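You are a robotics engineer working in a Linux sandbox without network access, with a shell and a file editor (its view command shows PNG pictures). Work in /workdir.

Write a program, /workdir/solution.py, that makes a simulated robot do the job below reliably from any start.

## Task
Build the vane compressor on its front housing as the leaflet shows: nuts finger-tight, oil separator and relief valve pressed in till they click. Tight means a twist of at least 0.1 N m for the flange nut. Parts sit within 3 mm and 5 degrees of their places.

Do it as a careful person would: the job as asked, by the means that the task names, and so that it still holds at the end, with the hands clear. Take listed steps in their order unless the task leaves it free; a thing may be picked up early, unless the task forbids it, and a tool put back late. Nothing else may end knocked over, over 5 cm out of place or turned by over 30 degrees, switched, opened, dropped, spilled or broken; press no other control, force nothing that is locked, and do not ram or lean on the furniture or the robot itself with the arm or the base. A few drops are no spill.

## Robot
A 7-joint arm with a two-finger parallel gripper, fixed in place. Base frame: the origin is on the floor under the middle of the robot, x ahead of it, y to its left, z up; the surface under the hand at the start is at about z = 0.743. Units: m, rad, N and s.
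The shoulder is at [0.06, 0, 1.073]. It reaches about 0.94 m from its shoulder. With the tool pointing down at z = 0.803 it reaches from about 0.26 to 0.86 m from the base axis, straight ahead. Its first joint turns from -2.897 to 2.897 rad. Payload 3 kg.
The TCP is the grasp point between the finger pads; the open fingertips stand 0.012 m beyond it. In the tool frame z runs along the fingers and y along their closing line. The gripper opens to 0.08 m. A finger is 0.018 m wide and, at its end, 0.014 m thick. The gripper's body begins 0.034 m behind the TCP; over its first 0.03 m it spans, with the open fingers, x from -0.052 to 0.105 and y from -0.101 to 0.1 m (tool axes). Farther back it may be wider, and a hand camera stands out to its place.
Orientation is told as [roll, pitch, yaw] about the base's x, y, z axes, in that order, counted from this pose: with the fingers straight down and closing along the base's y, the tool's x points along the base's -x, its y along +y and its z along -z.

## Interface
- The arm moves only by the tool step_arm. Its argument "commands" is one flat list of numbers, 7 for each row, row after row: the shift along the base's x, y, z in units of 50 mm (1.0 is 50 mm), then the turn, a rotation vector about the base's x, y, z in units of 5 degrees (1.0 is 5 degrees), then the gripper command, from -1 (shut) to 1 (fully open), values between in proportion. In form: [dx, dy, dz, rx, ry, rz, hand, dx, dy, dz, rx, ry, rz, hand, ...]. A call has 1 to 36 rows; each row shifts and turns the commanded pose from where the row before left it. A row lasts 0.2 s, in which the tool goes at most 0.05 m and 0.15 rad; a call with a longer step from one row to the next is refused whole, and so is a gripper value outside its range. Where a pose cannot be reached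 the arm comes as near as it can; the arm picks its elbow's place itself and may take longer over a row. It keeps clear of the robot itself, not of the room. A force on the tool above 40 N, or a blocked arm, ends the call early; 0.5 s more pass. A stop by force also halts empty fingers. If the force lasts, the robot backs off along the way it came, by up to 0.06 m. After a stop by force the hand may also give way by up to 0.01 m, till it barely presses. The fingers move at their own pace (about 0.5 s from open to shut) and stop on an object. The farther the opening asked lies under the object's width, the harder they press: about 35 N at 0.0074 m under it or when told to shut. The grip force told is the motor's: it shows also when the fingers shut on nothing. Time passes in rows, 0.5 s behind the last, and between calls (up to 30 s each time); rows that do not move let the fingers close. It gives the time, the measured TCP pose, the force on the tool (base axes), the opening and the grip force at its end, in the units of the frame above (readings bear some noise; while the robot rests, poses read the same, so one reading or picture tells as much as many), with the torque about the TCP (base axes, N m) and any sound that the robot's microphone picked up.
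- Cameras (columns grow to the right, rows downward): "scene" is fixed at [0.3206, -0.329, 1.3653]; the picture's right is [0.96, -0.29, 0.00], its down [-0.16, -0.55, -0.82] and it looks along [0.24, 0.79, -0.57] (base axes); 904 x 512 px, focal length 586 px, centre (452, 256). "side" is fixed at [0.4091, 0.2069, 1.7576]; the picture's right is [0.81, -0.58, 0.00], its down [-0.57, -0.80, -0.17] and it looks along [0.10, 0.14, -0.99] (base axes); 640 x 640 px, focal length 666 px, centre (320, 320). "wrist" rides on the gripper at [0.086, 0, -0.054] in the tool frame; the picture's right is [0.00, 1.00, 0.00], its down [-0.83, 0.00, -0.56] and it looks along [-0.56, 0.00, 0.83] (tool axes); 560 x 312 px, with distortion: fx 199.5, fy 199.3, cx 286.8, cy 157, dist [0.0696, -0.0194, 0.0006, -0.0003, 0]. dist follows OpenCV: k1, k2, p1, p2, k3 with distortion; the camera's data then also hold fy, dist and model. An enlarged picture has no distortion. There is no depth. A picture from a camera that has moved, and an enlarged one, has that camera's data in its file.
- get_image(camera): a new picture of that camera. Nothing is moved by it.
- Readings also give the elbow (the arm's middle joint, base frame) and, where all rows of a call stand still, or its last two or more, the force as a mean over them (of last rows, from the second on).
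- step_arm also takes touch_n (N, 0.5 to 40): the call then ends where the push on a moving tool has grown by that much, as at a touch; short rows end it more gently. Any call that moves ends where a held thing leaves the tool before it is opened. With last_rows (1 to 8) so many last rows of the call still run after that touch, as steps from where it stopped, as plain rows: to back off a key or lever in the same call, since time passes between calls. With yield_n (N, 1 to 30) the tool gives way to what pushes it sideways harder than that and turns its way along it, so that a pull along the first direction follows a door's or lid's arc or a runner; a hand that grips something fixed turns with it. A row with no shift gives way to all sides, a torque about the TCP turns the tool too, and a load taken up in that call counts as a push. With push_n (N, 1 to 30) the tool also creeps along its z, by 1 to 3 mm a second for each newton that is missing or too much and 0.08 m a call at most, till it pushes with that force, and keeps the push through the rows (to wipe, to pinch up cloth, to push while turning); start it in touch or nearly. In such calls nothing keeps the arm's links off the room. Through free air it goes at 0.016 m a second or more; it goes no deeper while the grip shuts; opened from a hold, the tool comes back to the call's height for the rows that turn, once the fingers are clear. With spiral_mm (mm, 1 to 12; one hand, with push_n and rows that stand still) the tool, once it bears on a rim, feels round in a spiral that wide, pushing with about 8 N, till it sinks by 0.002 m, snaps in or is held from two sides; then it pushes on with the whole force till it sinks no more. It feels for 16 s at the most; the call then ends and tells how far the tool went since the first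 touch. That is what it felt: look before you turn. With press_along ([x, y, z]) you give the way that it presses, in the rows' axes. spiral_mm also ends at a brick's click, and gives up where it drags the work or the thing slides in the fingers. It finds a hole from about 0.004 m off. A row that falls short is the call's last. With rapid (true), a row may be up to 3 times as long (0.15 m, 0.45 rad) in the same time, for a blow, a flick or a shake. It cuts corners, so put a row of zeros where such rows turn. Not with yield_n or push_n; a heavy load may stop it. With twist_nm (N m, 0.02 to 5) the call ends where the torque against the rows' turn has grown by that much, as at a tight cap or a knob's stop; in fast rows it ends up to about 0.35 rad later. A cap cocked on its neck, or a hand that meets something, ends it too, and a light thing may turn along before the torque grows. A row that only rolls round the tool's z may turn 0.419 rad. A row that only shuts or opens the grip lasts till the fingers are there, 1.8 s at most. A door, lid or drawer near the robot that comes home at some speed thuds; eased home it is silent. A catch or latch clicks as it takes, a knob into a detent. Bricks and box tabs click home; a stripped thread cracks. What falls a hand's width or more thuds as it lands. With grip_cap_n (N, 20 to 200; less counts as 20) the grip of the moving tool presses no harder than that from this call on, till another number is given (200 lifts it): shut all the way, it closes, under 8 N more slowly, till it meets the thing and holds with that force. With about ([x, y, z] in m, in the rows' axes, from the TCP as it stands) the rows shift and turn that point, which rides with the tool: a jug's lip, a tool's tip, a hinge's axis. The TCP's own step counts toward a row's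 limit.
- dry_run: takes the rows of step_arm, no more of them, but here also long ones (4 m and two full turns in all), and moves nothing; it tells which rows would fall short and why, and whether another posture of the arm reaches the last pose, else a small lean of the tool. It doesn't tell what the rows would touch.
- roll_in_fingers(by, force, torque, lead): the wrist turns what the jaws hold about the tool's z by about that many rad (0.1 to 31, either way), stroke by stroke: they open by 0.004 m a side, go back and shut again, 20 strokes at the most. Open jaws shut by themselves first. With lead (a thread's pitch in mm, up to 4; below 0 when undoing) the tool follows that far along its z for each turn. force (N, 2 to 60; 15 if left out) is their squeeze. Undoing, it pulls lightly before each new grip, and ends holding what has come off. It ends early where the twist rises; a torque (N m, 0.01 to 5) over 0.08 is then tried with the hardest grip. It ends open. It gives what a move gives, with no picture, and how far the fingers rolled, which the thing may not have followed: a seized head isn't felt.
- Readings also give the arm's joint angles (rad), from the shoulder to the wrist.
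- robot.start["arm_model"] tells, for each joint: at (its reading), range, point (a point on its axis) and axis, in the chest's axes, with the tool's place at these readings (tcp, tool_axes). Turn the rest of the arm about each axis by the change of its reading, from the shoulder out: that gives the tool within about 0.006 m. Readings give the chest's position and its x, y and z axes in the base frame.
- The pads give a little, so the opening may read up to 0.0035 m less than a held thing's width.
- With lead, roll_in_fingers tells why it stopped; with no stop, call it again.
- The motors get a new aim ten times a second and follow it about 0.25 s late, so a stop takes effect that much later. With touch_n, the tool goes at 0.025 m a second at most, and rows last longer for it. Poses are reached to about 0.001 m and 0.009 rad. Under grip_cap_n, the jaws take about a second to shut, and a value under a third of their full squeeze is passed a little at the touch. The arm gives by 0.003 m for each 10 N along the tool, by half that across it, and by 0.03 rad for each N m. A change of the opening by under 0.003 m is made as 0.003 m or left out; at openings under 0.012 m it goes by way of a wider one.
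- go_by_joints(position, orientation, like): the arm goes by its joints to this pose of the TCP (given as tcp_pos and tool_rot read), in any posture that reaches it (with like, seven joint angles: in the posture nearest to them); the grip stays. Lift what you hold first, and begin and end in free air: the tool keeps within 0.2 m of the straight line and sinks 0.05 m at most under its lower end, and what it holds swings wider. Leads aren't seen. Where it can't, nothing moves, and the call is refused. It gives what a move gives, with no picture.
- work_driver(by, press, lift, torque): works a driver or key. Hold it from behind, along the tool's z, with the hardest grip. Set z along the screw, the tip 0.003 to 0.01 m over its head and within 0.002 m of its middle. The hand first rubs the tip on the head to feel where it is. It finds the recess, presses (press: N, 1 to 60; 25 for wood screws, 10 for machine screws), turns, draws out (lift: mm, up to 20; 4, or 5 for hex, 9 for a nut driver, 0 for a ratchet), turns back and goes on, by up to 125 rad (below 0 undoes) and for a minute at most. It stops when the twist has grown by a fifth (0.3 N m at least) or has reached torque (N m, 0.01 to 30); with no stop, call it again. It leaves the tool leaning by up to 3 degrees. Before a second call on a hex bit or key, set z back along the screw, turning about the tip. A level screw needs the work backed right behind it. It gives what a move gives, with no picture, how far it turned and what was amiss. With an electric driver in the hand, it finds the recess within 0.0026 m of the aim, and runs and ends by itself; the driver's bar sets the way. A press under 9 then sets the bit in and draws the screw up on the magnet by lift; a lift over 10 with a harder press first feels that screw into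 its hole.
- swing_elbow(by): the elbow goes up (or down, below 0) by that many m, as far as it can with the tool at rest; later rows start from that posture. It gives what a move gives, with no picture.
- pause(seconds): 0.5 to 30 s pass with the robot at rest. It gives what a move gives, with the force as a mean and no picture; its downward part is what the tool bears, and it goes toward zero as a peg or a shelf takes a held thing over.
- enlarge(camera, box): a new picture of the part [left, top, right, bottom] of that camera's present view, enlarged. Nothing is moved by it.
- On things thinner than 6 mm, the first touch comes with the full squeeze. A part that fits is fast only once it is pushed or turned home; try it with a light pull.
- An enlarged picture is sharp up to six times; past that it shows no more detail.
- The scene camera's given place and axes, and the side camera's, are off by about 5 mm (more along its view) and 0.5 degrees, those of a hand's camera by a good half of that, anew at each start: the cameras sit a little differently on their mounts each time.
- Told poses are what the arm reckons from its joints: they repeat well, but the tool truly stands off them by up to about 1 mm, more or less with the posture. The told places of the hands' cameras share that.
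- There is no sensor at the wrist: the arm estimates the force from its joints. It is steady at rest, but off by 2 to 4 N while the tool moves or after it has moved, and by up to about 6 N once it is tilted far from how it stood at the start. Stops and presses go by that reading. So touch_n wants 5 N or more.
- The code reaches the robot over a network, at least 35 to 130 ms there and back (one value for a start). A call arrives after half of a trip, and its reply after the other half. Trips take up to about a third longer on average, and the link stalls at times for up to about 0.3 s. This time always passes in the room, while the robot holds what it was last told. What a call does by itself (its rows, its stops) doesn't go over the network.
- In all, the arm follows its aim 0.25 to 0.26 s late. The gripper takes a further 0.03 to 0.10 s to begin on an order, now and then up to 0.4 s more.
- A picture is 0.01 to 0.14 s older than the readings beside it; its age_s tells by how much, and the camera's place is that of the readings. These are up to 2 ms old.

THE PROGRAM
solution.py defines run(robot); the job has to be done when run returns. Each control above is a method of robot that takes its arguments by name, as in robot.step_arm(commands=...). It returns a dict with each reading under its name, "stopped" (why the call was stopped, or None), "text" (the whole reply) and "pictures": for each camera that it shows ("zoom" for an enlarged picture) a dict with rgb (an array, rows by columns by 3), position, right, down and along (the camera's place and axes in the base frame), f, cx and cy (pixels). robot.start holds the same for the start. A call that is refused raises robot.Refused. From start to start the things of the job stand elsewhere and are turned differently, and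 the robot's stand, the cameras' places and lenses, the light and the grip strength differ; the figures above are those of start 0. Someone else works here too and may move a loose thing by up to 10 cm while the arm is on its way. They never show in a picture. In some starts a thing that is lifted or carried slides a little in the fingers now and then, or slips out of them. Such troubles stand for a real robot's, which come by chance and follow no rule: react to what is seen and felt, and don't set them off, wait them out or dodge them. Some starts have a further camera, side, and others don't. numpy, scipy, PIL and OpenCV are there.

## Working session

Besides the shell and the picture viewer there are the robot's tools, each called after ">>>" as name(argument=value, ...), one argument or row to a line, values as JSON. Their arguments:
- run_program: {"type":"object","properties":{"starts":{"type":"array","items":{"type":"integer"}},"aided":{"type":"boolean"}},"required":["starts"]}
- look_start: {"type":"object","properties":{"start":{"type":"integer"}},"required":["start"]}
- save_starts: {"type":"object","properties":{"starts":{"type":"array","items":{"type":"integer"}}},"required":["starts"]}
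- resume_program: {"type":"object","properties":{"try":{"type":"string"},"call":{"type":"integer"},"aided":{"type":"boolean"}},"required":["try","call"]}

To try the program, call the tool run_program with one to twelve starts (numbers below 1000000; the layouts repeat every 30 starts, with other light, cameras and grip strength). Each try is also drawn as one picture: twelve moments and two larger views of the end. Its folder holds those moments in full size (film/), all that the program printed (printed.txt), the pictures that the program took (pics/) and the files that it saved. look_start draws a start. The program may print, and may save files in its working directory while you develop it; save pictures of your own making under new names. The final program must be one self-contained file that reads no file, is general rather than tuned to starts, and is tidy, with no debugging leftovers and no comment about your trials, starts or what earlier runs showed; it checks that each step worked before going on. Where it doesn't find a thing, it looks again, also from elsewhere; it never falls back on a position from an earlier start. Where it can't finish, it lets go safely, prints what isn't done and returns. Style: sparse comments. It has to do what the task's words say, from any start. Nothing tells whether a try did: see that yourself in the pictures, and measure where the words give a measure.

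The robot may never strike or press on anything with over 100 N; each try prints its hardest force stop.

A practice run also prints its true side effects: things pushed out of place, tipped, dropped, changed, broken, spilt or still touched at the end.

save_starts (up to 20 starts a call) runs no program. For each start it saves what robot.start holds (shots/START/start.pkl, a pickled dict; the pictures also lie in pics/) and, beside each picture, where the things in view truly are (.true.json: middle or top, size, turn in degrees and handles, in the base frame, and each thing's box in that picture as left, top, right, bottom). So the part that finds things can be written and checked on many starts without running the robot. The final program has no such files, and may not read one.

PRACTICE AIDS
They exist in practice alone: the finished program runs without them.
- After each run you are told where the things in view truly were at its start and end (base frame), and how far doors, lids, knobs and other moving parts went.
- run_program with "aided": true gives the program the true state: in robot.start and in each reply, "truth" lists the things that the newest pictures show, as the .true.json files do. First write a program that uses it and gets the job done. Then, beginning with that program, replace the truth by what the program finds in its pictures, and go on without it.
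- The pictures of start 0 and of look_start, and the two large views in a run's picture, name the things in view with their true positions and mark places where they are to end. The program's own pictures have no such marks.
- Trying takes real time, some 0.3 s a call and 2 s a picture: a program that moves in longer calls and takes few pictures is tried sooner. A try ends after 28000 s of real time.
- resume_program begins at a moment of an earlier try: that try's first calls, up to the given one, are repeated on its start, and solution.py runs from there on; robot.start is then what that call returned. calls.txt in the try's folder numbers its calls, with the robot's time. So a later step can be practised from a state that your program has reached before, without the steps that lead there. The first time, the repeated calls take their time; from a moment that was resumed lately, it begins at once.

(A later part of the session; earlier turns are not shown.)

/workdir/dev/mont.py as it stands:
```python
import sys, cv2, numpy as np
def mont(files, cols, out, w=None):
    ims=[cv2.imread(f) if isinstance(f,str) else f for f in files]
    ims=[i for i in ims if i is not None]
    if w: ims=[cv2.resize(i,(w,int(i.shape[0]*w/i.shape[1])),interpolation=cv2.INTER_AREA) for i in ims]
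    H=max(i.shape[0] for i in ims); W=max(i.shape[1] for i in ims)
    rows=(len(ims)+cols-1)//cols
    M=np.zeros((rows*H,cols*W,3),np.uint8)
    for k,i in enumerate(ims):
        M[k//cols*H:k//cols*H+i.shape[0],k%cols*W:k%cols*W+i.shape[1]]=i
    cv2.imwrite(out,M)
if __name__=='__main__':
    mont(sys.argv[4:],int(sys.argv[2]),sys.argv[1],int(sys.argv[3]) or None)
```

>>> run_program(
  starts=[19,20,21,22],
)

```text
start 19: the program ran to its end; ended at 1146 s after 655 calls; force stops 0; side effects: none; picture: runs/037_start19/film.png
truly, at the start (base frame, m): needle bearing middle [0.271, 0.61, 0.744], turned 27.0 degrees; needle bearing middle [0.371, 0.719, 0.744], turned 77.0 degrees; oval cylinder middle [0.173, 0.652, 0.756], turned -120.0 degrees; slotted rotor middle [0.486, 0.528, 0.788], turned 129.0 degrees; vane middle [0.484, 0.439, 0.761], turned 64.0 degrees; vane middle [0.507, 0.428, 0.761], turned 64.0 degrees; vane middle [0.531, 0.417, 0.761], turned 64.0 degrees; vane middle [0.554, 0.406, 0.761], turned 64.0 degrees; vane middle [0.577, 0.394, 0.761], turned 64.0 degrees; valve sleeve middle [0.29, 0.378, 0.756], turned -108.0 degrees; valve sleeve middle [0.496, 0.364, 0.756], turned -131.0 degrees; end plate middle [0.281, 0.744, 0.749], turned -43.0 degrees; flange nut middle [0.317, 0.43, 0.745], turned -94.0 degrees; flange nut middle [0.254, 0.558, 0.745], turned -17.0 degrees; flange nut middle [0.291, 0.498, 0.745], turned -34.0 degrees; flange nut middle [0.394, 0.459, 0.745], turned 146.0 degrees
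truly, at the end (base frame, m): needle bearing middle [0.388, 0.582, 0.856], turned 38.0 degrees; needle bearing middle [0.388, 0.582, 0.79], turned -99.0 degrees; oval cylinder middle [0.388, 0.582, 0.818], turned -33.0 degrees; slotted rotor middle [0.388, 0.582, 0.812], turned 112.0 degrees; vane middle [0.407, 0.58, 0.818], turned -31.0 degrees; vane middle [0.392, 0.564, 0.818], turned -104.0 degrees; vane middle [0.373, 0.573, 0.818], turned -176.0 degrees; vane middle [0.375, 0.594, 0.818], turned 112.0 degrees; vane middle [0.396, 0.599, 0.818], turned 40.0 degrees; valve sleeve middle [0.366, 0.549, 0.818], turned -105.0 degrees; valve sleeve middle [0.41, 0.615, 0.818], turned -157.0 degrees; end plate middle [0.388, 0.582, 0.851], turned -34.0 degrees; flange nut middle [0.426, 0.597, 0.861], turned -45.0 degrees; flange nut middle [0.347, 0.577, 0.861], turned 16.0 degrees; flange nut middle [0.4, 0.543, 0.861], turned -45.0 degrees; flange nut middle [0.387, 0.623, 0.861], turned 135.0 degrees
The compressor is built.

start 20: the program ran to its end; ended at 1276 s after 752 calls; force stops 1, the hardest at 40 N; side effects: none; picture: runs/037_start20/film.png
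truly, at the start (base frame, m): needle bearing middle [0.496, 0.213, 0.74], turned 17.0 degrees; needle bearing middle [0.57, 0.172, 0.74], turned -79.0 degrees; oval cylinder middle [0.61, 0.37, 0.753], turned 72.0 degrees; slotted rotor middle [0.739, 0.032, 0.785], turned -147.0 degrees; vane middle [0.6, -0.116, 0.757], turned 12.0 degrees; vane middle [0.606, -0.142, 0.757], turned 12.0 degrees; vane middle [0.611, -0.167, 0.757], turned 12.0 degrees; vane middle [0.617, -0.192, 0.757], turned 12.0 degrees; vane middle [0.622, -0.218, 0.757], turned 12.0 degrees; valve sleeve middle [0.491, -0.097, 0.752], turned 155.0 degrees; valve sleeve middle [0.524, -0.096, 0.752], turned -93.0 degrees; end plate middle [0.695, 0.201, 0.746], turned -38.0 degrees; flange nut middle [0.473, 0.08, 0.742], turned -118.0 degrees; flange nut middle [0.47, 0.039, 0.742], turned -63.0 degrees; flange nut middle [0.521, 0.111, 0.742], turned -118.0 degrees; flange nut middle [0.532, 0.009, 0.742], turned -99.0 degrees
truly, at the end (base frame, m): needle bearing middle [0.636, 0.056, 0.853], turned 25.0 degrees; needle bearing middle [0.636, 0.056, 0.787], turned -56.0 degrees; oval cylinder middle [0.635, 0.056, 0.815], turned -85.0 degrees; slotted rotor middle [0.635, 0.056, 0.809], turned -156.0 degrees; vane middle [0.653, 0.061, 0.814], turned -12.0 degrees; vane middle [0.645, 0.041, 0.814], turned -84.0 degrees; vane middle [0.624, 0.042, 0.814], turned -155.0 degrees; vane middle [0.636, 0.074, 0.814], turned 61.0 degrees; vane middle [0.618, 0.063, 0.814], turned 134.0 degrees; valve sleeve middle [0.675, 0.059, 0.814], turned 106.0 degrees; valve sleeve middle [0.596, 0.053, 0.814], turned -96.0 degrees; end plate middle [0.635, 0.056, 0.848], turned -85.0 degrees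; flange nut middle [0.67, 0.035, 0.858], turned -37.0 degrees; flange nut middle [0.667, 0.082, 0.858], turned -38.0 degrees; flange nut middle [0.606, 0.085, 0.858], turned -97.0 degrees; flange nut middle [0.611, 0.023, 0.858], turned -97.0 degrees
stopped in row 6: the force on the tool passed its limit at 40 N (the readings are from after the stop); the commanded pose is now the measured one
the relief valve is not on its seat
Stopped: no relief valve is in sight
Not fitted: relief valve, oil separator

start 21: the program ran to its end; ended at 1455 s after 881 calls; force stops 1, the hardest at 60 N; side effects: none; picture: runs/037_start21/film.png
truly, at the start (base frame, m): needle bearing middle [0.354, 0.769, 0.755], turned -156.0 degrees; needle bearing middle [0.155, 0.581, 0.755], turned -29.0 degrees; oval cylinder middle [0.164, 0.443, 0.768], turned 154.0 degrees; slotted rotor middle [0.393, 0.383, 0.8], turned -162.0 degrees; vane middle [0.464, 0.441, 0.772], turned 57.0 degrees; vane middle [0.486, 0.427, 0.772], turned 57.0 degrees; vane middle [0.507, 0.413, 0.772], turned 57.0 degrees; vane middle [0.529, 0.398, 0.772], turned 57.0 degrees; vane middle [0.551, 0.384, 0.772], turned 57.0 degrees; valve sleeve middle [0.312, 0.362, 0.767], turned -149.0 degrees; valve sleeve middle [0.631, 0.585, 0.767], turned 50.0 degrees; end plate middle [0.208, 0.718, 0.761], turned -116.0 degrees; flange nut middle [0.239, 0.539, 0.757], turned -127.0 degrees; flange nut middle [0.238, 0.603, 0.757], turned -15.0 degrees; flange nut middle [0.44, 0.497, 0.757], turned -24.0 degrees; flange nut middle [0.278, 0.513, 0.757], turned 152.0 degrees
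truly, at the end (base frame, m): needle bearing middle [0.375, 0.615, 0.802], turned 13.0 degrees; needle bearing middle [0.375, 0.615, 0.868], turned -28.0 degrees; oval cylinder middle [0.375, 0.615, 0.83], turned -35.0 degrees; slotted rotor middle [0.375, 0.615, 0.824], turned -179.0 degrees; vane middle [0.359, 0.607, 0.829], turned -179.0 degrees; vane middle [0.362, 0.628, 0.829], turned 109.0 degrees; vane middle [0.393, 0.613, 0.829], turned 146.0 degrees; vane middle [0.383, 0.631, 0.829], turned 38.0 degrees; valve sleeve middle [0.397, 0.647, 0.829], turned 0.0 degrees; valve sleeve middle [0.352, 0.583, 0.829], turned -12.0 degrees; end plate middle [0.375, 0.615, 0.863], turned -35.0 degrees; flange nut middle [0.375, 0.656, 0.873], turned -110.0 degrees; flange nut middle [0.334, 0.612, 0.873], turned 11.0 degrees; flange nut middle [0.413, 0.629, 0.873], turned -50.0 degrees; flange nut middle [0.385, 0.576, 0.873], turned -49.0 degrees; oil separator middle [0.605, 0.482, 0.78], turned -33.0 degrees
stopped in row 4: the force on the tool passed its limit at 60 N (the readings are from after the stop); the commanded pose is now the measured one
the vane slipped out of the fingers
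the flange nut slipped out of the fingers
the relief valve is not on its seat
Stopped: no relief valve is in sight
Not fitted: relief valve, oil separator

start 22: the program ran to its end; ended at 1111 s after 653 calls; force stops 0; side effects: none; picture: runs/037_start22/film.png
truly, at the start (base frame, m): needle bearing middle [0.538, -0.307, 0.743], turned 159.0 degrees; needle bearing middle [0.431, -0.139, 0.743], turned 164.0 degrees; oval cylinder middle [0.596, -0.23, 0.755], turned 119.0 degrees; slotted rotor middle [0.189, -0.609, 0.787], turned -138.0 degrees; vane middle [0.373, -0.515, 0.76], turned -35.0 degrees; vane middle [0.358, -0.536, 0.76], turned -35.0 degrees; vane middle [0.343, -0.557, 0.76], turned -35.0 degrees; vane middle [0.328, -0.579, 0.76], turned -35.0 degrees; vane middle [0.313, -0.6, 0.76], turned -35.0 degrees; valve sleeve middle [0.34, -0.447, 0.755], turned -42.0 degrees; valve sleeve middle [0.51, -0.27, 0.755], turned 6.0 degrees; end plate middle [0.671, -0.381, 0.748], turned 94.0 degrees; flange nut middle [0.551, -0.352, 0.744], turned -128.0 degrees; flange nut middle [0.471, -0.308, 0.744], turned -109.0 degrees; flange nut middle [0.357, -0.376, 0.744], turned -143.0 degrees; flange nut middle [0.377, -0.413, 0.744], turned -101.0 degrees
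truly, at the end (base frame, m): needle bearing middle [0.502, -0.448, 0.789], turned -158.0 degrees; needle bearing middle [0.502, -0.448, 0.855], turned 169.0 degrees; oval cylinder middle [0.502, -0.447, 0.817], turned -133.0 degrees; slotted rotor middle [0.502, -0.448, 0.811], turned -127.0 degrees; vane middle [0.518, -0.456, 0.817], turned -54.0 degrees; vane middle [0.499, -0.466, 0.817], turned -126.0 degrees; vane middle [0.484, -0.45, 0.817], turned 162.0 degrees; vane middle [0.494, -0.431, 0.817], turned 89.0 degrees; vane middle [0.515, -0.435, 0.817], turned 18.0 degrees; valve sleeve middle [0.53, -0.474, 0.817], turned -57.0 degrees; valve sleeve middle [0.473, -0.42, 0.817], turned 91.0 degrees; end plate middle [0.503, -0.448, 0.85], turned -133.0 degrees; flange nut middle [0.511, -0.487, 0.86], turned -26.0 degrees; flange nut middle [0.543, -0.453, 0.86], turned -87.0 degrees; flange nut middle [0.504, -0.406, 0.86], turned -146.0 degrees; flange nut middle [0.461, -0.452, 0.86], turned -86.0 degrees
The compressor is built.
```

View /workdir/runs/037_start20/film.png

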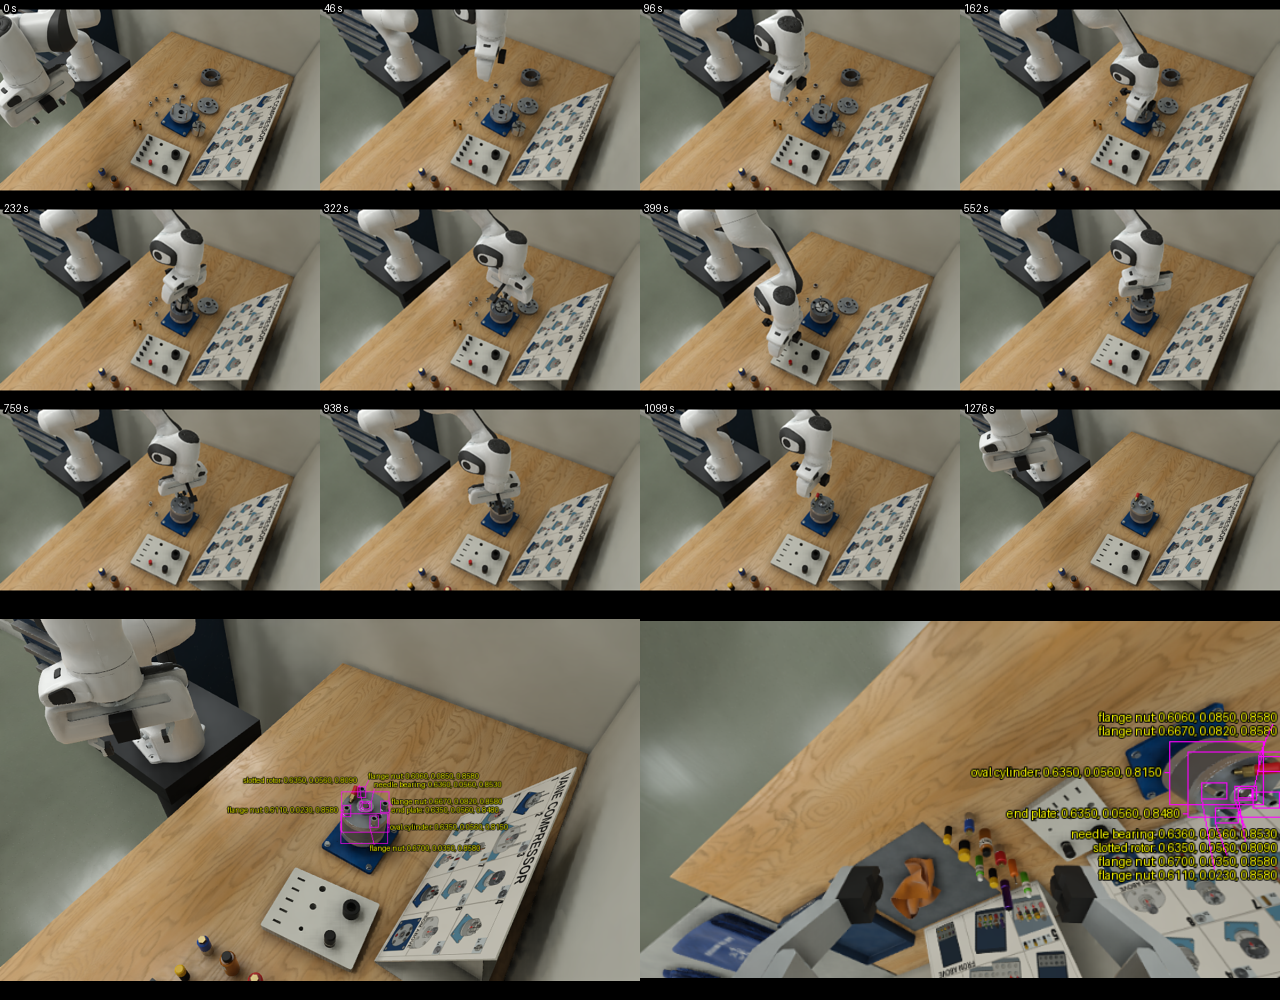

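```bash
cd /workdir; ls runs/037_start20; tail -45 runs/037_start20/calls.txt | cut -c1-260; ls runs/037_start20/pics/*.png | tail -30
```

```text
calls.txt
film
film.png
pics
printed.txt
solution.py
708 1220.6 s dry_run
709 1222.6 s step_arm
710 1222.7 s enlarge
711 1222.9 s dry_run
712 1225.1 s step_arm
713 1225.2 s enlarge
714 1225.3 s dry_run
715 1227.5 s step_arm
716 1227.6 s enlarge
717 1227.8 s dry_run
718 1229.8 s step_arm
719 1229.8 s enlarge
720 1232.0 s step_arm
721 1232.0 s enlarge
722 1234.3 s step_arm
723 1234.4 s enlarge
724 1236.7 s step_arm
725 1236.8 s enlarge
726 1240.1 s step_arm
727 1240.2 s enlarge
728 1242.5 s step_arm
729 1242.6 s enlarge
730 1244.7 s step_arm
731 1244.8 s enlarge
732 1246.9 s step_arm
733 1247.0 s enlarge
734 1247.3 s dry_run
735 1249.3 s step_arm
736 1249.4 s enlarge
737 1250.4 s dry_run
738 1254.4 s step_arm
739 1254.5 s enlarge
740 1254.9 s dry_run
741 1257.1 s step_arm
742 1257.2 s enlarge
743 1257.7 s dry_run
744 1262.0 s step_arm
745 1262.8 s step_arm
746 1262.9 s enlarge
747 1267.5 s step_arm
748 1267.6 s enlarge
749 1272.0 s step_arm
750 1272.2 s enlarge
751 1273.6 s step_arm
752 1276.2 s step_arm
runs/037_start20/pics/734_zoom.png
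runs/037_start20/pics/736_zoom.png
runs/037_start20/pics/738_zoom.png
runs/037_start20/pics/740_zoom.png
runs/037_start20/pics/742_zoom.png
runs/037_start20/pics/745_zoom.png
runs/037_start20/pics/748_zoom.png
runs/037_start20/pics/750_zoom.png
runs/037_start20/pics/752_zoom.png
runs/037_start20/pics/754_zoom.png
runs/037_start20/pics/756_zoom.png
runs/037_start20/pics/758_zoom.png
runs/037_start20/pics/761_zoom.png
runs/037_start20/pics/765_zoom.png
runs/037_start20/pics/768_zoom.png
runs/037_start20/pics/771_zoom.png
runs/037_start20/pics/774_zoom.png
runs/037_start20/pics/776_zoom.png
runs/037_start20/pics/778_zoom.png
runs/037_start20/pics/780_zoom.png
runs/037_start20/pics/782_zoom.png
runs/037_start20/pics/784_zoom.png
runs/037_start20/pics/786_zoom.png
runs/037_start20/pics/788_zoom.png
runs/037_start20/pics/791_zoom.png
runs/037_start20/pics/794_zoom.png
runs/037_start20/pics/797_zoom.png
runs/037_start20/pics/801_zoom.png
runs/037_start20/pics/803_zoom.png
runs/037_start20/pics/805_zoom.png
```

```bash
cd /workdir; cat src/h_job.py
```

```text
# ---------------------------------------------------------------- job

# Each step: part, host, place in the host's frame, mouth, depths and guide (see Seat).
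STEPS = (
    [(BEARING, HOUSING, shift(z=-15.5), 15.5, (2.5, 1.7), HOUSING),
     (CYLINDER, HOUSING, shift(), STUD_TOP, (STUD_TOP, 45), HOUSING),
     (ROTOR, HOUSING, shift(z=-38), 40, (40, 30), CYLINDER)]
    + [(VANE, ROTOR, spin(k * SLOT_PITCH) @ shift(18, 8, 38), 39.5, (24, 15, 7), ROTOR) for k in range(2, 7)]
    + [(SLEEVE, CYLINDER, shift(*p), 40, (22, 15, 9), CYLINDER) for p in SLEEVE_HOLES]
    + [(PLATE, HOUSING, shift(z=40), 26, (26, 18), CYLINDER),
       (BEARING, PLATE, shift(z=10), 15.5, (2.5, 1.7), PLATE)]
    + [(NUT, HOUSING, shift(*STUDS[k][:2], 54), STUD_TOP - 54, (1.5, 0), PLATE) for k in (0, 2, 1, 3)]
    + [(VALVE, PLATE, shift(*VALVE_PORT, 6), 8, (8, 2.2), PLATE),
       (SEPARATOR, PLATE, shift(*SEPARATOR_PORT, 6), 8, (8, 4), PLATE)])
SNAP_FITS = (VALVE, SEPARATOR)
ATTEMPTS = 30
HANDY_LIES = (100, 60, -40)
HOVER = 12
FLUSH = 1.8
PRESS_FORCE = 31
FREE_THREAD = 36.3
SHAFT_GRIP = FINGERTIP + 88
NUT_GRIP = FINGERTIP + 13.3
STROKE, STROKE_END = 240 * DEG, -1.75


class Builder:
    def __init__(self, robot):
        self.bench = Bench()
        self.arm = Arm(robot, self.bench)
        self.survey = Survey(self.arm, self.bench)
        self.planner = Planner(self.arm, self.bench)
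        self.done = self.detours = 0
        self.width = 0.0
        self.last_seen = {}

    def build(self):
        self.survey.take_stock()
        checkpoint(self)  #DBG
        fitted = {HOUSING: self.survey.housing}
        fitted.update({t.shape: t for t in self.bench.things if not t.loose})  #DBG
        seated = {step[0]: [] for step in STEPS}
        for shape, host, local, mouth, depths, guide in STEPS:
            if any(local is step[2] for step in STEPS[:self.done]): continue  #DBG
            note('=====', shape.name, self.done, self.arm.reading['t'])  #DBG
            seat = Seat(shape, fitted[host], local, mouth, depths, fitted[guide])
            fitted[shape] = self.install(seat)
            seated[shape].append((seat, fitted[shape]))
            if shape is VANE:
                self.index_rotor(fitted[ROTOR], [vane for _, vane in seated[VANE]])
            if shape is NUT and len(seated[NUT]) == len(STUDS):
                # Each nut slackens the earlier ones a little, so all get a second turn.
                for seat, nut in seated[NUT]:
                    nut.slack = True
                    self.install(seat, nut)
            self.done += 1
            after_step(self)  #DBG

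    def install(self, seat, part=None):
        arm, target, self.detours = self.arm, seat, 0
        for _ in range(ATTEMPTS):
            try:
                if not part:
                    target = target if arm.held else self.fetch(seat)
                    part = self.deliver(target, seat)
                if part and self.finish(part, seat):
                    part.loose = False
                    return part
                if part and part.loose:
                    part = None
            except Slipped as trouble:
                print(trouble)
                lost, part = arm.held or part, None
                where = apply(arm.load_pose, lost.shape.middle) if arm.held else lost.centre
                if arm.held and norm((where - seat.pose[:3, 3])[:2]) < 6:
                    part, lost.pose = lost, seat.pose
                else:
                    self.miss(lost, where)
                arm.held = None
            except (Setback, arm.robot.Refused) as trouble:
                print(trouble)
        raise Unfinished(f'the {seat.shape.name} could not be fitted')

    def miss(self, part, where):
        self.bench.things.remove(part)
        self.last_seen[part.shape] = where

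    def handiest(self, spots, part):
        """Spots for a part, those with room round them and within easy reach first."""
        things = [apply(pose, shape.feelers) for shape, pose in self.bench.others(part)]
        obstacles = np.vstack([self.bench.clutter] + things)
        crowded = np.maximum(135 - cKDTree(obstacles[:, :2]).query(spots[:, :2])[0], 0)
        remote = abs(norm(spots[:, :2], axis=1) - 520)
        return spots[np.argsort(0.1 * crowded ** 2 + 2 * remote + 0.3 * norm(spots - part.centre, axis=1))]

    def free_spot(self, part):
        spots = lattice(np.arange(-250, 151, 25), np.arange(-270, -89, 20), [-FACE_HEIGHT])
        return self.handiest(apply(self.survey.housing.pose, spots), part)[0]

    def rests(self, part):
        """Places where a part can be set down to be taken anew."""
        tray = self.survey.tray
        for place in RACKED[VANE] if part.shape is VANE else ():
            if all(norm((t.centre - apply(tray.pose, place))[:2]) > 10 for t in self.bench.things if t is not part):
                yield Seat(VANE, tray, shift(*place), TRAY_TOP - place[2], (11, 7))
        yield Spot(part.shape, self.free_spot(part), HANDY_LIES[self.detours % len(HANDY_LIES)] * DEG)

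    def ways_out(self, part):
        """Shifts that bring a part to where it can be taken, the shortest first."""
        for length in (25, 45, 70, 100, 135):
            goals = self.handiest(part.centre + [polar(length, k * 15 * DEG) for k in range(24)], part)
            yield from (way for way in goals - part.centre if self.planner.can_take(part, way))

    def drag_out(self, part):
        """Draws a part out of a tight or far corner with a fingertip; False if there is no room for that."""
        arm = self.arm
        for way in itertools.islice(self.ways_out(part), 6):
            for stroke in (way, way / 2, way / 4):
                plan = self.planner.drag(part, stroke) if norm(stroke) > 10 else None
                if plan:
                    tool, gap = plan
                    note('drag', stroke @ self.survey.housing.pose[:3, :3], gap, desc(inv(self.survey.housing.pose) @ tool @ DOWN), round(strain(tool), 2))  #DBG
                    arm.travel(shift(z=25) @ tool, gap)
                    self.miss(part, part.centre + stroke)
                    arm.move(shift(z=-6) @ tool, 2.5, touch_n=7)
                    arm.move(shift(z=arm.pose[2, 3] - tool[2, 3] - 2.5) @ tool)
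                    note('  on top', (arm.pose - tool)[:3, 3], arm.force)  #DBG
                    arm.nudge(stroke, 4, touch_n=18)
                    note('  dragged', (arm.pose - tool)[:3, 3], arm.force, arm.reading['stopped'])  #DBG
                    arm.nudge(30 * EZ, 8)
                    return True
        return False

    def choose_plan(self, seat):
        """The easiest way to fill a seat: straight from where a part lies, else by way of a rest."""
        parts = sorted(self.bench.loose(seat.shape), key=lambda p: p.setbacks)
        parts = [p for p in parts if norm((p.centre - seat.pose[:3, 3])[:2]) < 12] or parts
        if seat.shape is BEARING:
            # One behind the housing goes first, before the compressor grows in front of it.
            parts = [min(parts, key=lambda p: (p.setbacks // 4, norm(p.centre - self.survey.on_table(0, 110))))]
        ways = itertools.chain(((0, part, seat) for part in parts),
                               ((3, part, rest) for part in parts for rest in self.rests(part)))
        cheapest, best = np.inf, None
        for detour, part, place in ways:
            extra = detour + part.setbacks
            plan = self.planner.plan(part, place) if extra + 1.7 < cheapest else None
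            if plan and plan.cost + extra < cheapest:
                cheapest, best = plan.cost + extra, plan
        if not best:
            parts[0].setbacks += 4
            if not self.drag_out(parts[0]) and len(self.bench.loose(seat.shape)) == 1:
                self.miss(parts[0], parts[0].centre)
            raise Setback(f'the {seat.shape.name} lay where the fingers cannot take it')
        return best

    def fetch(self, seat):
        """Takes up a part for the seat; returns the place to which this grasp can bring it."""
        arm, shape = self.arm, seat.shape
        lacking = len(self.bench.loose(shape)) < sum(step[0] is shape for step in STEPS[self.done:])
        if lacking and shape in self.last_seen and self.survey.search_near(shape, self.last_seen[shape]):
            del self.last_seen[shape]
        if not self.bench.loose(shape) and not self.survey.search_everywhere(shape):
            raise Unfinished(f'no {shape.name} is in sight')
        plan = self.choose_plan(seat)
        part = plan.part
        part.setbacks += 1
        self.planner.thwarted.append(plan.tool)
        note('plan', round(plan.cost, 2), type(plan.seat).__name__, plan.seat is seat, 'part', desc(inv(self.survey.housing.pose) @ part.pose), 'grasp', desc(plan.grasp.pose @ DOWN), plan.opening, 'lean', round(tilt(plan.tool @ DOWN) / DEG), 'strain', round(strain(plan.tool), 2))  #DBG
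        local = inv(part.pose) @ plan.tool
        top = apply(part.pose, shape.feelers)[:, 2].max()
        arm.travel(shift(z=top + 12 - FINGER.lowest(plan.tool)) @ plan.tool, plan.opening)
        self.recheck(part)
        tool = part.pose @ local
        if norm(between(plan.tool, tool)) > 0.25 or self.planner.crowding(tool, plan.opening, part) == np.inf:
            raise Setback(f'the {shape.name} has moved')
        if arm.follow(glide(arm.aim, placed(tool, [*tool[:2, 3], arm.aim[2, 3]]), 10)) or arm.move(tool, 5, touch_n=9):
            if arm.pose[2, 3] > tool[2, 3] + 2:
                self.survey.review(part.centre)
                raise Setback(f'the fingers met something above the {shape.name}')
        else:
            arm.settle(tool, tolerance=0.8, tries=2)
        arm.grip(0)
        note('  gripped', round(arm.gap, 1), arm.reading['grasp_force'], arm.force)  #DBG
        if abs(arm.gap + 1 - plan.grasp.width) > 2:
            if part.setbacks > 1 and arm.gap < 2:
                self.miss(part, part.centre)
            arm.grip(plan.opening)
            raise Setback(f'the grip on the {shape.name} failed')
        self.planner.thwarted.clear()
        error = inv(tool) @ arm.pose
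        arm.grasp = plan.grasp.pose @ shift(error[0, 3], 0, error[2, 3]) @ turn(EY * error[0, 2])
        arm.held, arm.held_gap, arm.clicks, self.width = part, arm.gap, 0, plan.grasp.width
        arm.nudge(20 * EZ, 8)
        return plan.seat

    def recheck(self, part):
        """Measures a part afresh just before it is taken."""
        shape, screens = part.shape, self.bench.others(part)
        view = self.arm.look(part.centre, shape.radius + 8)
        sight = spin(heading(part.centre - view.eye))
        poses = [refine(shape, part.pose, [view], slack, sight, screens) for slack in (RESTING, SIDEWAYS)]
        stances = headings(shape, placed(part.pose, EZ * part.pose[2, 3]), shape.fold if tilt(part.pose) < 0.05 else 1)
        fits = [(match(shape, p, [view], screens), p) for p in poses]
        fits += detect(shape, view, stances, part.centre, 10, screens=screens)
        score, pose = max(fits, key=lambda f: f[0] - 0.03 * norm(apply(f[1], shape.middle) - part.centre))
        pose = nearest_twin(shape, pose, part.pose)
        note('  recheck', round(score, 2), (pose - part.pose)[:3, 3], round(between(part.pose, pose)[2] / DEG, 1)); show(view, [(shape, pose)], screens, f'recheck {score:.2f}')  #DBG
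        if score < 0.4:
            if shape not in RACKED or not self.survey.follow_tray():
                self.miss(part, part.centre)
            raise Setback(f'the {shape.name} is no longer where it was')
        part.pose = pose

    def deliver(self, target, seat):
        """Brings the held part to the target, or else to a rest; returns it if it is now on its seat."""
        part = self.arm.held
        for place in itertools.chain([target], self.rests(part)):
            for attempt in range(3):
                goal, opening = self.line_up(place)
                if goal is None:
                    break
                if self.lead_in(place, goal, attempt):
                    if place is seat:
                        self.fasten(part, seat)
                    self.let_go(opening)
                    if isinstance(place, Spot):
                        self.detours += 1
                        self.miss(part, place.point)
                    elif place is not seat:
                        part.pose = place.pose
                    return part if place is seat else None
        self.set_down()
        return None

    def set_down(self):
        """Lowers the held part onto a free spot, however it sits in the fingers, and lets go."""
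        arm, part = self.arm, self.arm.held
        spot = self.free_spot(part)
        with suppress(Setback):
            arm.travel(tool_pose(spot + 130 * EZ, heading(spot)))
        with suppress(Setback):
            arm.move(placed(arm.aim, [*arm.aim[:2, 3], spot[2]]), 4, touch_n=7)
        self.let_go(self.width + 10)
        self.miss(part, part.centre)

    def line_up(self, place):
        """Holds the part over a place and measures both; returns where to let it go and the opening for that."""
        arm, part = self.arm, self.arm.held
        drift, measured = np.zeros(3), False
        for _ in range(4):
            _, tool, opening = self.planner.release_pose(part, arm.grasp, self.width, place)
            if tool is None:
                break
            goal = tool @ inv(arm.grasp)
            over = shift(z=place.depth(goal) + HOVER) @ tool
            if measured and norm(over[:3, 3] - arm.aim[:3, 3]) < 6 and norm(between(over, arm.aim)) < 0.07:
                return shift(*drift) @ goal, opening
            arm.travel(over)
            view = arm.look(apply(arm.load_pose, part.shape.middle) - 15 * EZ, max(part.shape.radius + 15, 45))
            if part.shape is not VANE:
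                self.measure_grasp(view)
            measured = True
            if place.guide:
                drift = self.drift(place.guide, view, arm.load_pose, part)
            show(view, [(part.shape, arm.load_pose)] + ([(place.guide.shape, shift(*drift) @ place.guide.pose)] if place.guide else []), self.bench.others(part, place.guide), 'hover')  #DBG
        return None, None

    def measure_grasp(self, view):
        """Finds how the part sits in the fingers: as it was taken or slid down, else also shifted and turned."""
        arm, shape, pose = self.arm, self.arm.held.shape, self.arm.load_pose
        screens = self.bench.others(arm.held)
        frame = spin(heading(arm.pose[:3, 1]) - np.pi / 2)
        large = shape.size > 60
        sliding = np.array([1e-3, 1, 5, 1e-5, 1e-5, 0.2 if large else 1e-5])
        free = sliding + [3, 0, 0, 0.1 * large, 0.2, 0]

        def fit(starts, slack):
            fits = [refine(shape, p, [view], slack, frame, screens) for p in starts]
            return best_of((evidence(shape, p, [view], screens)[0], p) for p in fits)

        score, seen = fit([shift(z=-z) @ pose for z in (0, 3.5, 7, 10.5)], sliding)
        note('  in hand', round(score, 2), (apply(seen, shape.middle) - apply(pose, shape.middle)) @ frame[:3, :3])  #DBG
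        for swings in ([0], np.arange(-45, 46, 7.5) * DEG):
            other, turned = fit([about(apply(arm.pose, 5 * EZ), frame[:3, 1] * a) @ seen for a in swings], free)
            clear = other > score + 0.1 and (score < 0.5 or norm(between(seen, turned)) > 4 * DEG)
            if clear or large and len(swings) == 1:
                score, seen = other, turned
            if score > 0.5:
                break
        d = (apply(seen, shape.middle) - apply(pose, shape.middle)) @ frame[:3, :3]  #DBG
        if score < 0.5 or norm(d) > 1.2 or norm(between(pose, seen)) > 1.5 * DEG: note('  grasp now', f'{score:.2f}({d[0]:.1f},{d[1]:.1f},{d[2]:.1f}){norm(between(pose, seen)) / DEG:.1f}deg')  #DBG
        if score > 0.35:
            arm.grasp = inv(seen) @ arm.pose

    def drift(self, guide, view, pose, part):
        """How far the guide seems shifted in this view, with the part at this pose in front of it."""
        screens = self.bench.others(guide, part) + [(part.shape, pose)]
        slack = RESTING if view.pose[2, 2] < -0.45 else SIDEWAYS * [1, 1, 1, 1, 1, 1e-5]
        seen = refine(guide.shape, guide.pose, [view], slack, spin(heading(view.pose[:3, 2])), screens)
        if guide.shape is ROTOR and match(ROTOR, seen, [view], screens) < 0.6:
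            fits = [refine(ROTOR, guide.pose @ spin(a * DEG), [view], screens=screens) for a in range(-32, 33, 8)]
            seen = best_of((match(ROTOR, p, [view], screens), p) for p in fits)[1]
        drift = seen[:3, 3] - guide.pose[:3, 3]
        note('  drift', guide.shape.name, np.array(evidence(guide.shape, seen, [view], screens)), drift, round(between(guide.pose, seen)[2] / DEG, 1), 'yaw', round(heading(-self.arm.pose[:3, 0]) / DEG))  #DBG
        if norm(drift) > 3.5 or match(guide.shape, seen, [view], screens) < 0.3:
            return np.zeros(3)
        if guide.shape is ROTOR:
            guide.pose = placed(seen, guide.pose[:3, 3])
        return drift

    def lead_in(self, place, goal, attempt):
        """Lowers the part by feel; True once it is far enough in to be let go."""
        arm, shape = self.arm, self.arm.held.shape
        depth, tool = place.depth(goal), goal @ arm.grasp
        foot = apply(inv(tool), apply(goal, shape.middle) - EZ * shape.middle[2])
        arm.settle(shift(z=depth + 3) @ tool, foot)
        heights = np.r_[np.arange(depth + 2, depth - 6, -1.2), np.arange(depth - 6, 0, -3)]
        arm.follow([shift(z=h) @ tool for h in (*heights[heights > 0], 0, -0.7)], touch_n=8)
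        note('  led in', round(place.depth(arm.load_pose), 1), 'of', round(depth, 1), bool(arm.reading['stopped']), arm.force, (apply(arm.pose, foot) - apply(tool, foot))[:2])  #DBG
        enough = min(place.depths[-1], depth) - (2.5 if shape is NUT and attempt else 1)
        if place.depth(arm.load_pose) < enough and place.guide:
            arm.press(9)
            note('  eased in', round(place.depth(arm.load_pose), 1))  #DBG
        if place.depth(arm.load_pose) < enough and attempt and place.guide:
            arm.feel_in()
            note('  felt in', round(place.depth(arm.load_pose), 1), (apply(arm.pose, foot) - apply(tool, foot)) @ tool[:3, :3])  #DBG
        return place.depth(arm.load_pose) > enough

    def fasten(self, part, seat):
        arm = self.arm
        if part.shape in SNAP_FITS:
            arm.press(22)
        elif part.shape is BEARING:
            arm.press(10)
        elif part.shape is NUT:
            self.run_down(part, seat, FREE_THREAD)

    def let_go(self, opening):
        arm = self.arm
        if arm.held:
            arm.held.pose, arm.held = arm.load_pose, None
        for _ in range(3):
            with suppress(Blocked):
                arm.grip(opening)
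                arm.nudge(30 * EZ, 10)
                return

    def index_rotor(self, rotor, vanes):
        """Turns the rotor on by one slot.

        The oval's narrow side pushes the newest vane right in, and the next slot comes clear of the studs.
        """
        arm, axis = self.arm, rotor.pose[:3, 3]
        goal = heading(self.survey.housing.pose[:3, 0]) - len(vanes) * SLOT_PITCH
        for _ in range(4):
            angle = wrap(heading(rotor.pose[:3, 0]) - goal)
            if abs(angle) < 3 * DEG:
                return
            _, azimuth, twist = posture(arm.aim)
            tool = tool_pose(axis + SHAFT_GRIP * EZ, azimuth + np.clip(twist, 0, 2.5))
            with suppress(Setback):
                arm.travel(shift(z=24) @ tool, 28)
                arm.move(tool, 5, touch_n=9)
                arm.grip(0)
                if abs(arm.gap - 15.5) < 1.5:
                    with suppress(Blocked):
                        arm.roll(angle, 0)
                    note('  indexed', round(angle / DEG), arm.gap, arm.force, arm.reading['moment'], arm.reading['stopped'])  #DBG
                    for thing in (rotor, *vanes):
                        thing.pose = about(axis, between(tool, arm.pose) * EZ) @ thing.pose
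            self.let_go(28)
        raise Unfinished('the rotor does not turn')

    def run_down(self, nut, seat, free_turn):
        """Turns the gripped nut, at last in short steps, till it resists so that its corners pry the jaws apart.

        That takes the full squeeze times the width of a flat, over 0.2 N m.
        """
        arm = self.arm
        flats = np.clip(arm.gap, 11.5, 12.5)
        for _ in range(60):
            room = posture(arm.aim)[2] - STROKE_END
            if room < 0.25:
                arm.roll(-STROKE, 20)
                room += STROKE
                if abs(arm.aim[2, 3] - seat.pose[2, 3] - NUT_GRIP) > 0.3:
                    arm.move(placed(arm.aim, [*arm.aim[:2, 3], seat.pose[2, 3] + NUT_GRIP]), 3)
            angle = np.clip(free_turn, 0.25, room)
            free_turn -= angle
            arm.roll(angle, 0)
            if free_turn < 0 or abs(arm.gap - flats) > 0.7: note('  turned', round(free_turn, 1), round(arm.gap, 1), arm.force, arm.reading['moment'][2], round(arm.pose[2, 3] - seat.pose[2, 3] - FINGERTIP, 1))  #DBG
            if abs(arm.gap - flats) > 0.7:
                nut.slack = arm.gap < flats
                return

    def tighten(self, nut, seat, height):
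        arm = self.arm
        point = [*nut.pose[:2, 3], seat.pose[2, 3] + NUT_GRIP]
        tools = [tool_pose(point, heading(nut.pose[:3, 0]) + k * 60 * DEG) for k in range(6)]
        tool = min(tools, key=lambda t: abs(posture(t)[2] - 0.3))
        arm.travel(shift(z=height + 12) @ tool, 20)
        arm.move(tool, 5, touch_n=8)
        arm.grip(0)
        self.run_down(nut, seat, (height - 1) * FREE_THREAD / seat.mouth)
        arm.grip(20)
        arm.nudge(30 * EZ, 10)

    def finish(self, part, seat):
        """Sees the part home on its seat; False if it will not go."""
        # A black vane in its black slot is easier to feel than to see.
        height = FLUSH if part.shape is VANE else self.gauge(part, seat)
        for _ in range(3):
            if height < FLUSH and not part.slack:
                break
            if part.shape is NUT:
                self.tighten(part, seat, height)
                height = self.gauge(part, seat)
            else:
                height = self.press_home(part, seat)
                part.slack = part.shape in SNAP_FITS and not self.arm.clicks and height > 0.7
                self.gauge(part, seat, height)
        return height < FLUSH and not part.slack

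    def gauge(self, part, seat, felt=None):
        """Looks for the part on its seat; returns how far it stands proud. If in doubt, it is felt for first."""
        shape, screens = part.shape, self.bench.others(part)
        top = apply(seat.pose, EZ * shape.high[2])
        for view in itertools.islice(self.survey.watch(top, max(shape.radius, 45), [part]), 3):
            drift = self.drift(seat.guide, view, seat.pose, part)
            home = shift(*drift) @ seat.pose
            starts = [home @ spin(a) for a in np.arange(0, 1.2, 0.2)] if shape.fold > 2 else [home]
            fits = [refine(shape, p, [view], screens=screens, spread=1) for p in starts]
            score, pose = best_of((match(shape, p, [view], screens) * (norm((p - home)[:2, 3]) < 2.6), p) for p in fits)
            note('  gauge', np.array(evidence(shape, pose, [view], screens)), desc(inv(home) @ pose))  #DBG
            rising, cocked = np.array([[1e-3, 1e-3, 5, 1e-5, 1e-5, 1], [1, 1, 1, 0.1, 0.1, 1]])
            heights = np.arange(2.5, seat.mouth + 2, 3) if felt is None else [felt]
            fits = [refine(shape, shift(z=h) @ placed(pose, home[:3, 3]), [view], rising, screens=screens)
                    for h in heights if score < 0.6 and h > FLUSH]
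            fits = [refine(shape, p, [view], slack, screens=screens, spread=spread)
                    for p in fits for slack, spread in ((RESTING, 0.5), (cocked, 1.5))]
            fits = [p for p in fits if p[2, 3] > home[2, 3] + FLUSH and norm((p - home)[:2, 3]) < 2.6]
            note('     raised', [(round(float(p[2, 3] - home[2, 3]), 1), round(float(match(shape, p, [view], screens)), 2)) for p in fits])  #DBG
            score, pose = best_of([(score, pose)] + [(match(shape, p, [view], screens) - 0.05, p) for p in fits])
            show(view, [(shape, pose)], screens, f'gauge {score:.2f} {pose[2, 3] - home[2, 3]:.1f}')  #DBG
            note('  gauged', round(score, 2), round(pose[2, 3] - home[2, 3], 1) + 0)  #DBG
            if score > (0.25 if shape is SLEEVE else 0.35):
                part.pose = nearest_twin(shape, shift(*-drift) @ pose, seat.pose)
                return pose[2, 3] - home[2, 3]
        if felt is None and shape is not NUT:
            return seat.mouth
        raise Slipped(f'the {shape.name} is not on its seat')

    def press_home(self, part, seat):
        """Presses on the part with the fingertips; returns how far it still stands proud."""
        arm, shape = self.arm, part.shape
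        gap = 16 if shape in (BEARING, PLATE) else 0
        spots = {CYLINDER: [(42, 0), (-42, 0)], VANE: [(3, 0), (3, 3)]}.get(shape, [(0, 0)])
        tools = [(0, tool_pose(apply(seat.pose, [*spot, shape.high[2] + FINGERTIP + 1]), yaw))
                 for spot in spots for yaw in heading(seat.pose[:3, 0]) + np.arange(24) * 15 * DEG]
        tool = self.planner.easiest(tools, [(0, gap)], part)[1]
        if tool is None:
            raise Setback(f'the fingers cannot get at the top of the {shape.name}')
        arm.travel(shift(z=seat.mouth - seat.depth(part.pose) + 6) @ tool, gap)
        arm.move(tool, 5, touch_n=7)
        height = arm.pose[2, 3] - tool[2, 3] + 1
        if shape is BEARING or shape in SNAP_FITS:
            height = arm.press(PRESS_FORCE)[2, 3] - tool[2, 3] + 1
        elif height > FLUSH:
            height = arm.press(12)[2, 3] - tool[2, 3] + 1
        note('  pressed to', round(height, 1))  #DBG
        arm.nudge(25 * EZ, 10)
        return height

    def withdraw(self):
        if self.arm.held:
            self.set_down()
        self.arm.park()


def run(robot):
    builder = Builder(robot)
    try:
        builder.build()
    except (Setback, Unfinished, robot.Refused) as trouble:
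        print(f'Stopped: {trouble}')
    with suppress(Setback, robot.Refused):
        builder.withdraw()
    left = [step[0].name for step in STEPS[builder.done:]]
    print('Not fitted: ' + ', '.join(left) if left else 'The compressor is built.')
```

```bash
cd /workdir; awk '$2>1010 && $2<1130' runs/037_start20/calls.txt | tr '\n' ';'; echo; cat runs/037_start20/printed.txt | head -20; ls runs/037_start20/pics | tail -3; cat runs/037_start20/pics/805_zoom.json
```

```text
566 1010.3 s step_arm;567 1011.5 s step_arm;568 1012.5 s step_arm;569 1013.5 s step_arm;570 1014.5 s step_arm;571 1016.1 s step_arm;572 1016.1 s enlarge;573 1022.8 s step_arm;574 1022.8 s enlarge;575 1023.8 s step_arm;576 1025.6 s step_arm;577 1026.5 s step_arm;578 1027.5 s step_arm;579 1028.7 s step_arm;580 1030.3 s step_arm;581 1036.0 s step_arm;582 1036.1 s enlarge;583 1037.7 s step_arm;584 1039.8 s step_arm;585 1041.0 s step_arm;586 1042.2 s step_arm;587 1043.0 s step_arm;588 1044.2 s step_arm;589 1045.3 s step_arm;590 1046.5 s step_arm;591 1047.9 s step_arm;592 1048.9 s step_arm;593 1050.5 s step_arm;594 1050.6 s enlarge;595 1052.6 s step_arm;596 1056.4 s step_arm;597 1056.5 s enlarge;598 1060.8 s step_arm;599 1060.9 s enlarge;600 1064.1 s step_arm;601 1065.3 s step_arm;602 1066.5 s step_arm;603 1067.7 s step_arm;604 1068.8 s step_arm;605 1070.0 s step_arm;606 1071.2 s step_arm;607 1072.4 s step_arm;608 1073.6 s step_arm;609 1075.2 s step_arm;610 1076.8 s step_arm;611 1076.8 s enlarge;612 1078.6 s step_arm;613 1081.8 s step_arm;614 1081.9 s enlarge;615 1085.9 s step_arm;616 1086.0 s enlarge;617 1086.4 s enlarge;618 1093.0 s step_arm;619 1093.1 s enlarge;620 1095.7 s step_arm;621 1095.7 s enlarge;622 1098.6 s step_arm;623 1098.7 s enlarge;624 1104.4 s step_arm;625 1104.5 s enlarge;626 1107.0 s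 enlarge;627 1112.3 s step_arm;628 1112.4 s enlarge;629 1116.5 s step_arm;630 1116.6 s enlarge;631 1118.6 s step_arm;632 1118.7 s enlarge;633 1120.8 s step_arm;634 1120.9 s enlarge;635 1123.1 s step_arm;636 1123.2 s enlarge;637 1125.3 s step_arm;638 1125.4 s enlarge;639 1127.5 s step_arm;640 1127.6 s enlarge;641 1129.9 s step_arm;
stopped in row 6: the force on the tool passed its limit at 40 N (the readings are from after the stop); the commanded pose is now the measured one
the relief valve is not on its seat
Stopped: no relief valve is in sight
Not fitted: relief valve, oil separator
803_zoom.png
805_zoom.json
805_zoom.png
{"position": [0.4401, -0.2216, 1.0042], "right": [0.9016, 0.4325, -0.0036], "down": [0.3596, -0.7452, 0.5616], "along": [0.2401, -0.5077, -0.8275], "f": 384.3, "cx": 278.5, "cy": 250.2, "age_s": 0.094}
```

```bash
cd /workdir; python3 - <<'E'
import glob
for s in (20,21):
    calls=[l.split() for l in open(f'runs/037_start{s}/calls.txt')]
    enl=[c for c in calls if c[-1] in('enlarge','get_image')]
    pics=sorted(glob.glob(f'runs/037_start{s}/pics/*.png'))
    print(len(enl),len(pics))
    for c,p in list(zip(enl[::-1],pics[::-1]))[::-1][-75:-50]: print(c,p.split('/')[-1])
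E
```

```text
167 170
['542', '977.2', 's', 'enlarge'] 592_zoom.png
['545', '980.9', 's', 'enlarge'] 595_zoom.png
['552', '990.1', 's', 'enlarge'] 603_zoom.png
['555', '994.0', 's', 'enlarge'] 606_zoom.png
['562', '1003.3', 's', 'enlarge'] 613_zoom.png
['565', '1007.1', 's', 'enlarge'] 616_zoom.png
['572', '1016.1', 's', 'enlarge'] 623_zoom.png
['574', '1022.8', 's', 'enlarge'] 625_zoom.png
['582', '1036.1', 's', 'enlarge'] 633_zoom.png
['594', '1050.6', 's', 'enlarge'] 646_zoom.png
['597', '1056.5', 's', 'enlarge'] 649_zoom.png
['599', '1060.9', 's', 'enlarge'] 651_zoom.png
['611', '1076.8', 's', 'enlarge'] 663_zoom.png
['614', '1081.9', 's', 'enlarge'] 666_zoom.png
['616', '1086.0', 's', 'enlarge'] 668_zoom.png
['617', '1086.4', 's', 'enlarge'] 669_zoom.png
['619', '1093.1', 's', 'enlarge'] 671_zoom.png
['621', '1095.7', 's', 'enlarge'] 673_zoom.png
['623', '1098.7', 's', 'enlarge'] 676_zoom.png
['625', '1104.5', 's', 'enlarge'] 678_zoom.png
['626', '1107.0', 's', 'enlarge'] 679_zoom.png
['628', '1112.4', 's', 'enlarge'] 681_zoom.png
['630', '1116.6', 's', 'enlarge'] 683_zoom.png
['632', '1118.7', 's', 'enlarge'] 685_zoom.png
['634', '1120.9', 's', 'enlarge'] 687_zoom.png
183 186
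['620', '1077.7', 's', 'enlarge'] 674_zoom.png
['652', '1149.5', 's', 'enlarge'] 707_zoom.png
['655', '1154.3', 's', 'enlarge'] 710_zoom.png
['662', '1163.3', 's', 'enlarge'] 718_zoom.png
['665', '1167.0', 's', 'enlarge'] 721_zoom.png
['672', '1175.7', 's', 'enlarge'] 728_zoom.png
['675', '1179.5', 's', 'enlarge'] 731_zoom.png
['682', '1188.3', 's', 'enlarge'] 738_zoom.png
['685', '1192.0', 's', 'enlarge'] 741_zoom.png
['692', '1200.8', 's', 'enlarge'] 748_zoom.png
['694', '1208.7', 's', 'enlarge'] 750_zoom.png
['701', '1219.9', 's', 'enlarge'] 757_zoom.png
['716', '1237.7', 's', 'enlarge'] 773_zoom.png
['726', '1249.7', 's', 'enlarge'] 783_zoom.png
['729', '1256.0', 's', 'enlarge'] 786_zoom.png
['732', '1262.6', 's', 'enlarge'] 789_zoom.png
['733', '1263.0', 's', 'enlarge'] 790_zoom.png
['734', '1264.9', 's', 'enlarge'] 791_zoom.png
['736', '1270.2', 's', 'enlarge'] 793_zoom.png
['738', '1275.8', 's', 'enlarge'] 795_zoom.png
['741', '1282.5', 's', 'enlarge'] 798_zoom.png
['744', '1284.7', 's', 'enlarge'] 802_zoom.png
['746', '1286.7', 's', 'enlarge'] 804_zoom.png
['748', '1289.0', 's', 'enlarge'] 806_zoom.png
['750', '1291.1', 's', 'enlarge'] 808_zoom.png
```

```bash
cd /workdir/dev; P=../runs/037_start20/pics; PYTHONPATH=.:$PYTHONPATH python3 mont.py /tmp/m1.png 3 480 $P/625_zoom.png $P/633_zoom.png $P/646_zoom.png $P/649_zoom.png $P/651_zoom.png $P/663_zoom.png $P/666_zoom.png $P/668_zoom.png $P/669_zoom.png
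P=../runs/037_start21/pics; PYTHONPATH=.:$PYTHONPATH python3 mont.py /tmp/m2.png 3 480 $P/750_zoom.png $P/757_zoom.png $P/773_zoom.png $P/783_zoom.png $P/786_zoom.png $P/789_zoom.png $P/790_zoom.png $P/791_zoom.png $P/793_zoom.png
```

```text
(no output)
```

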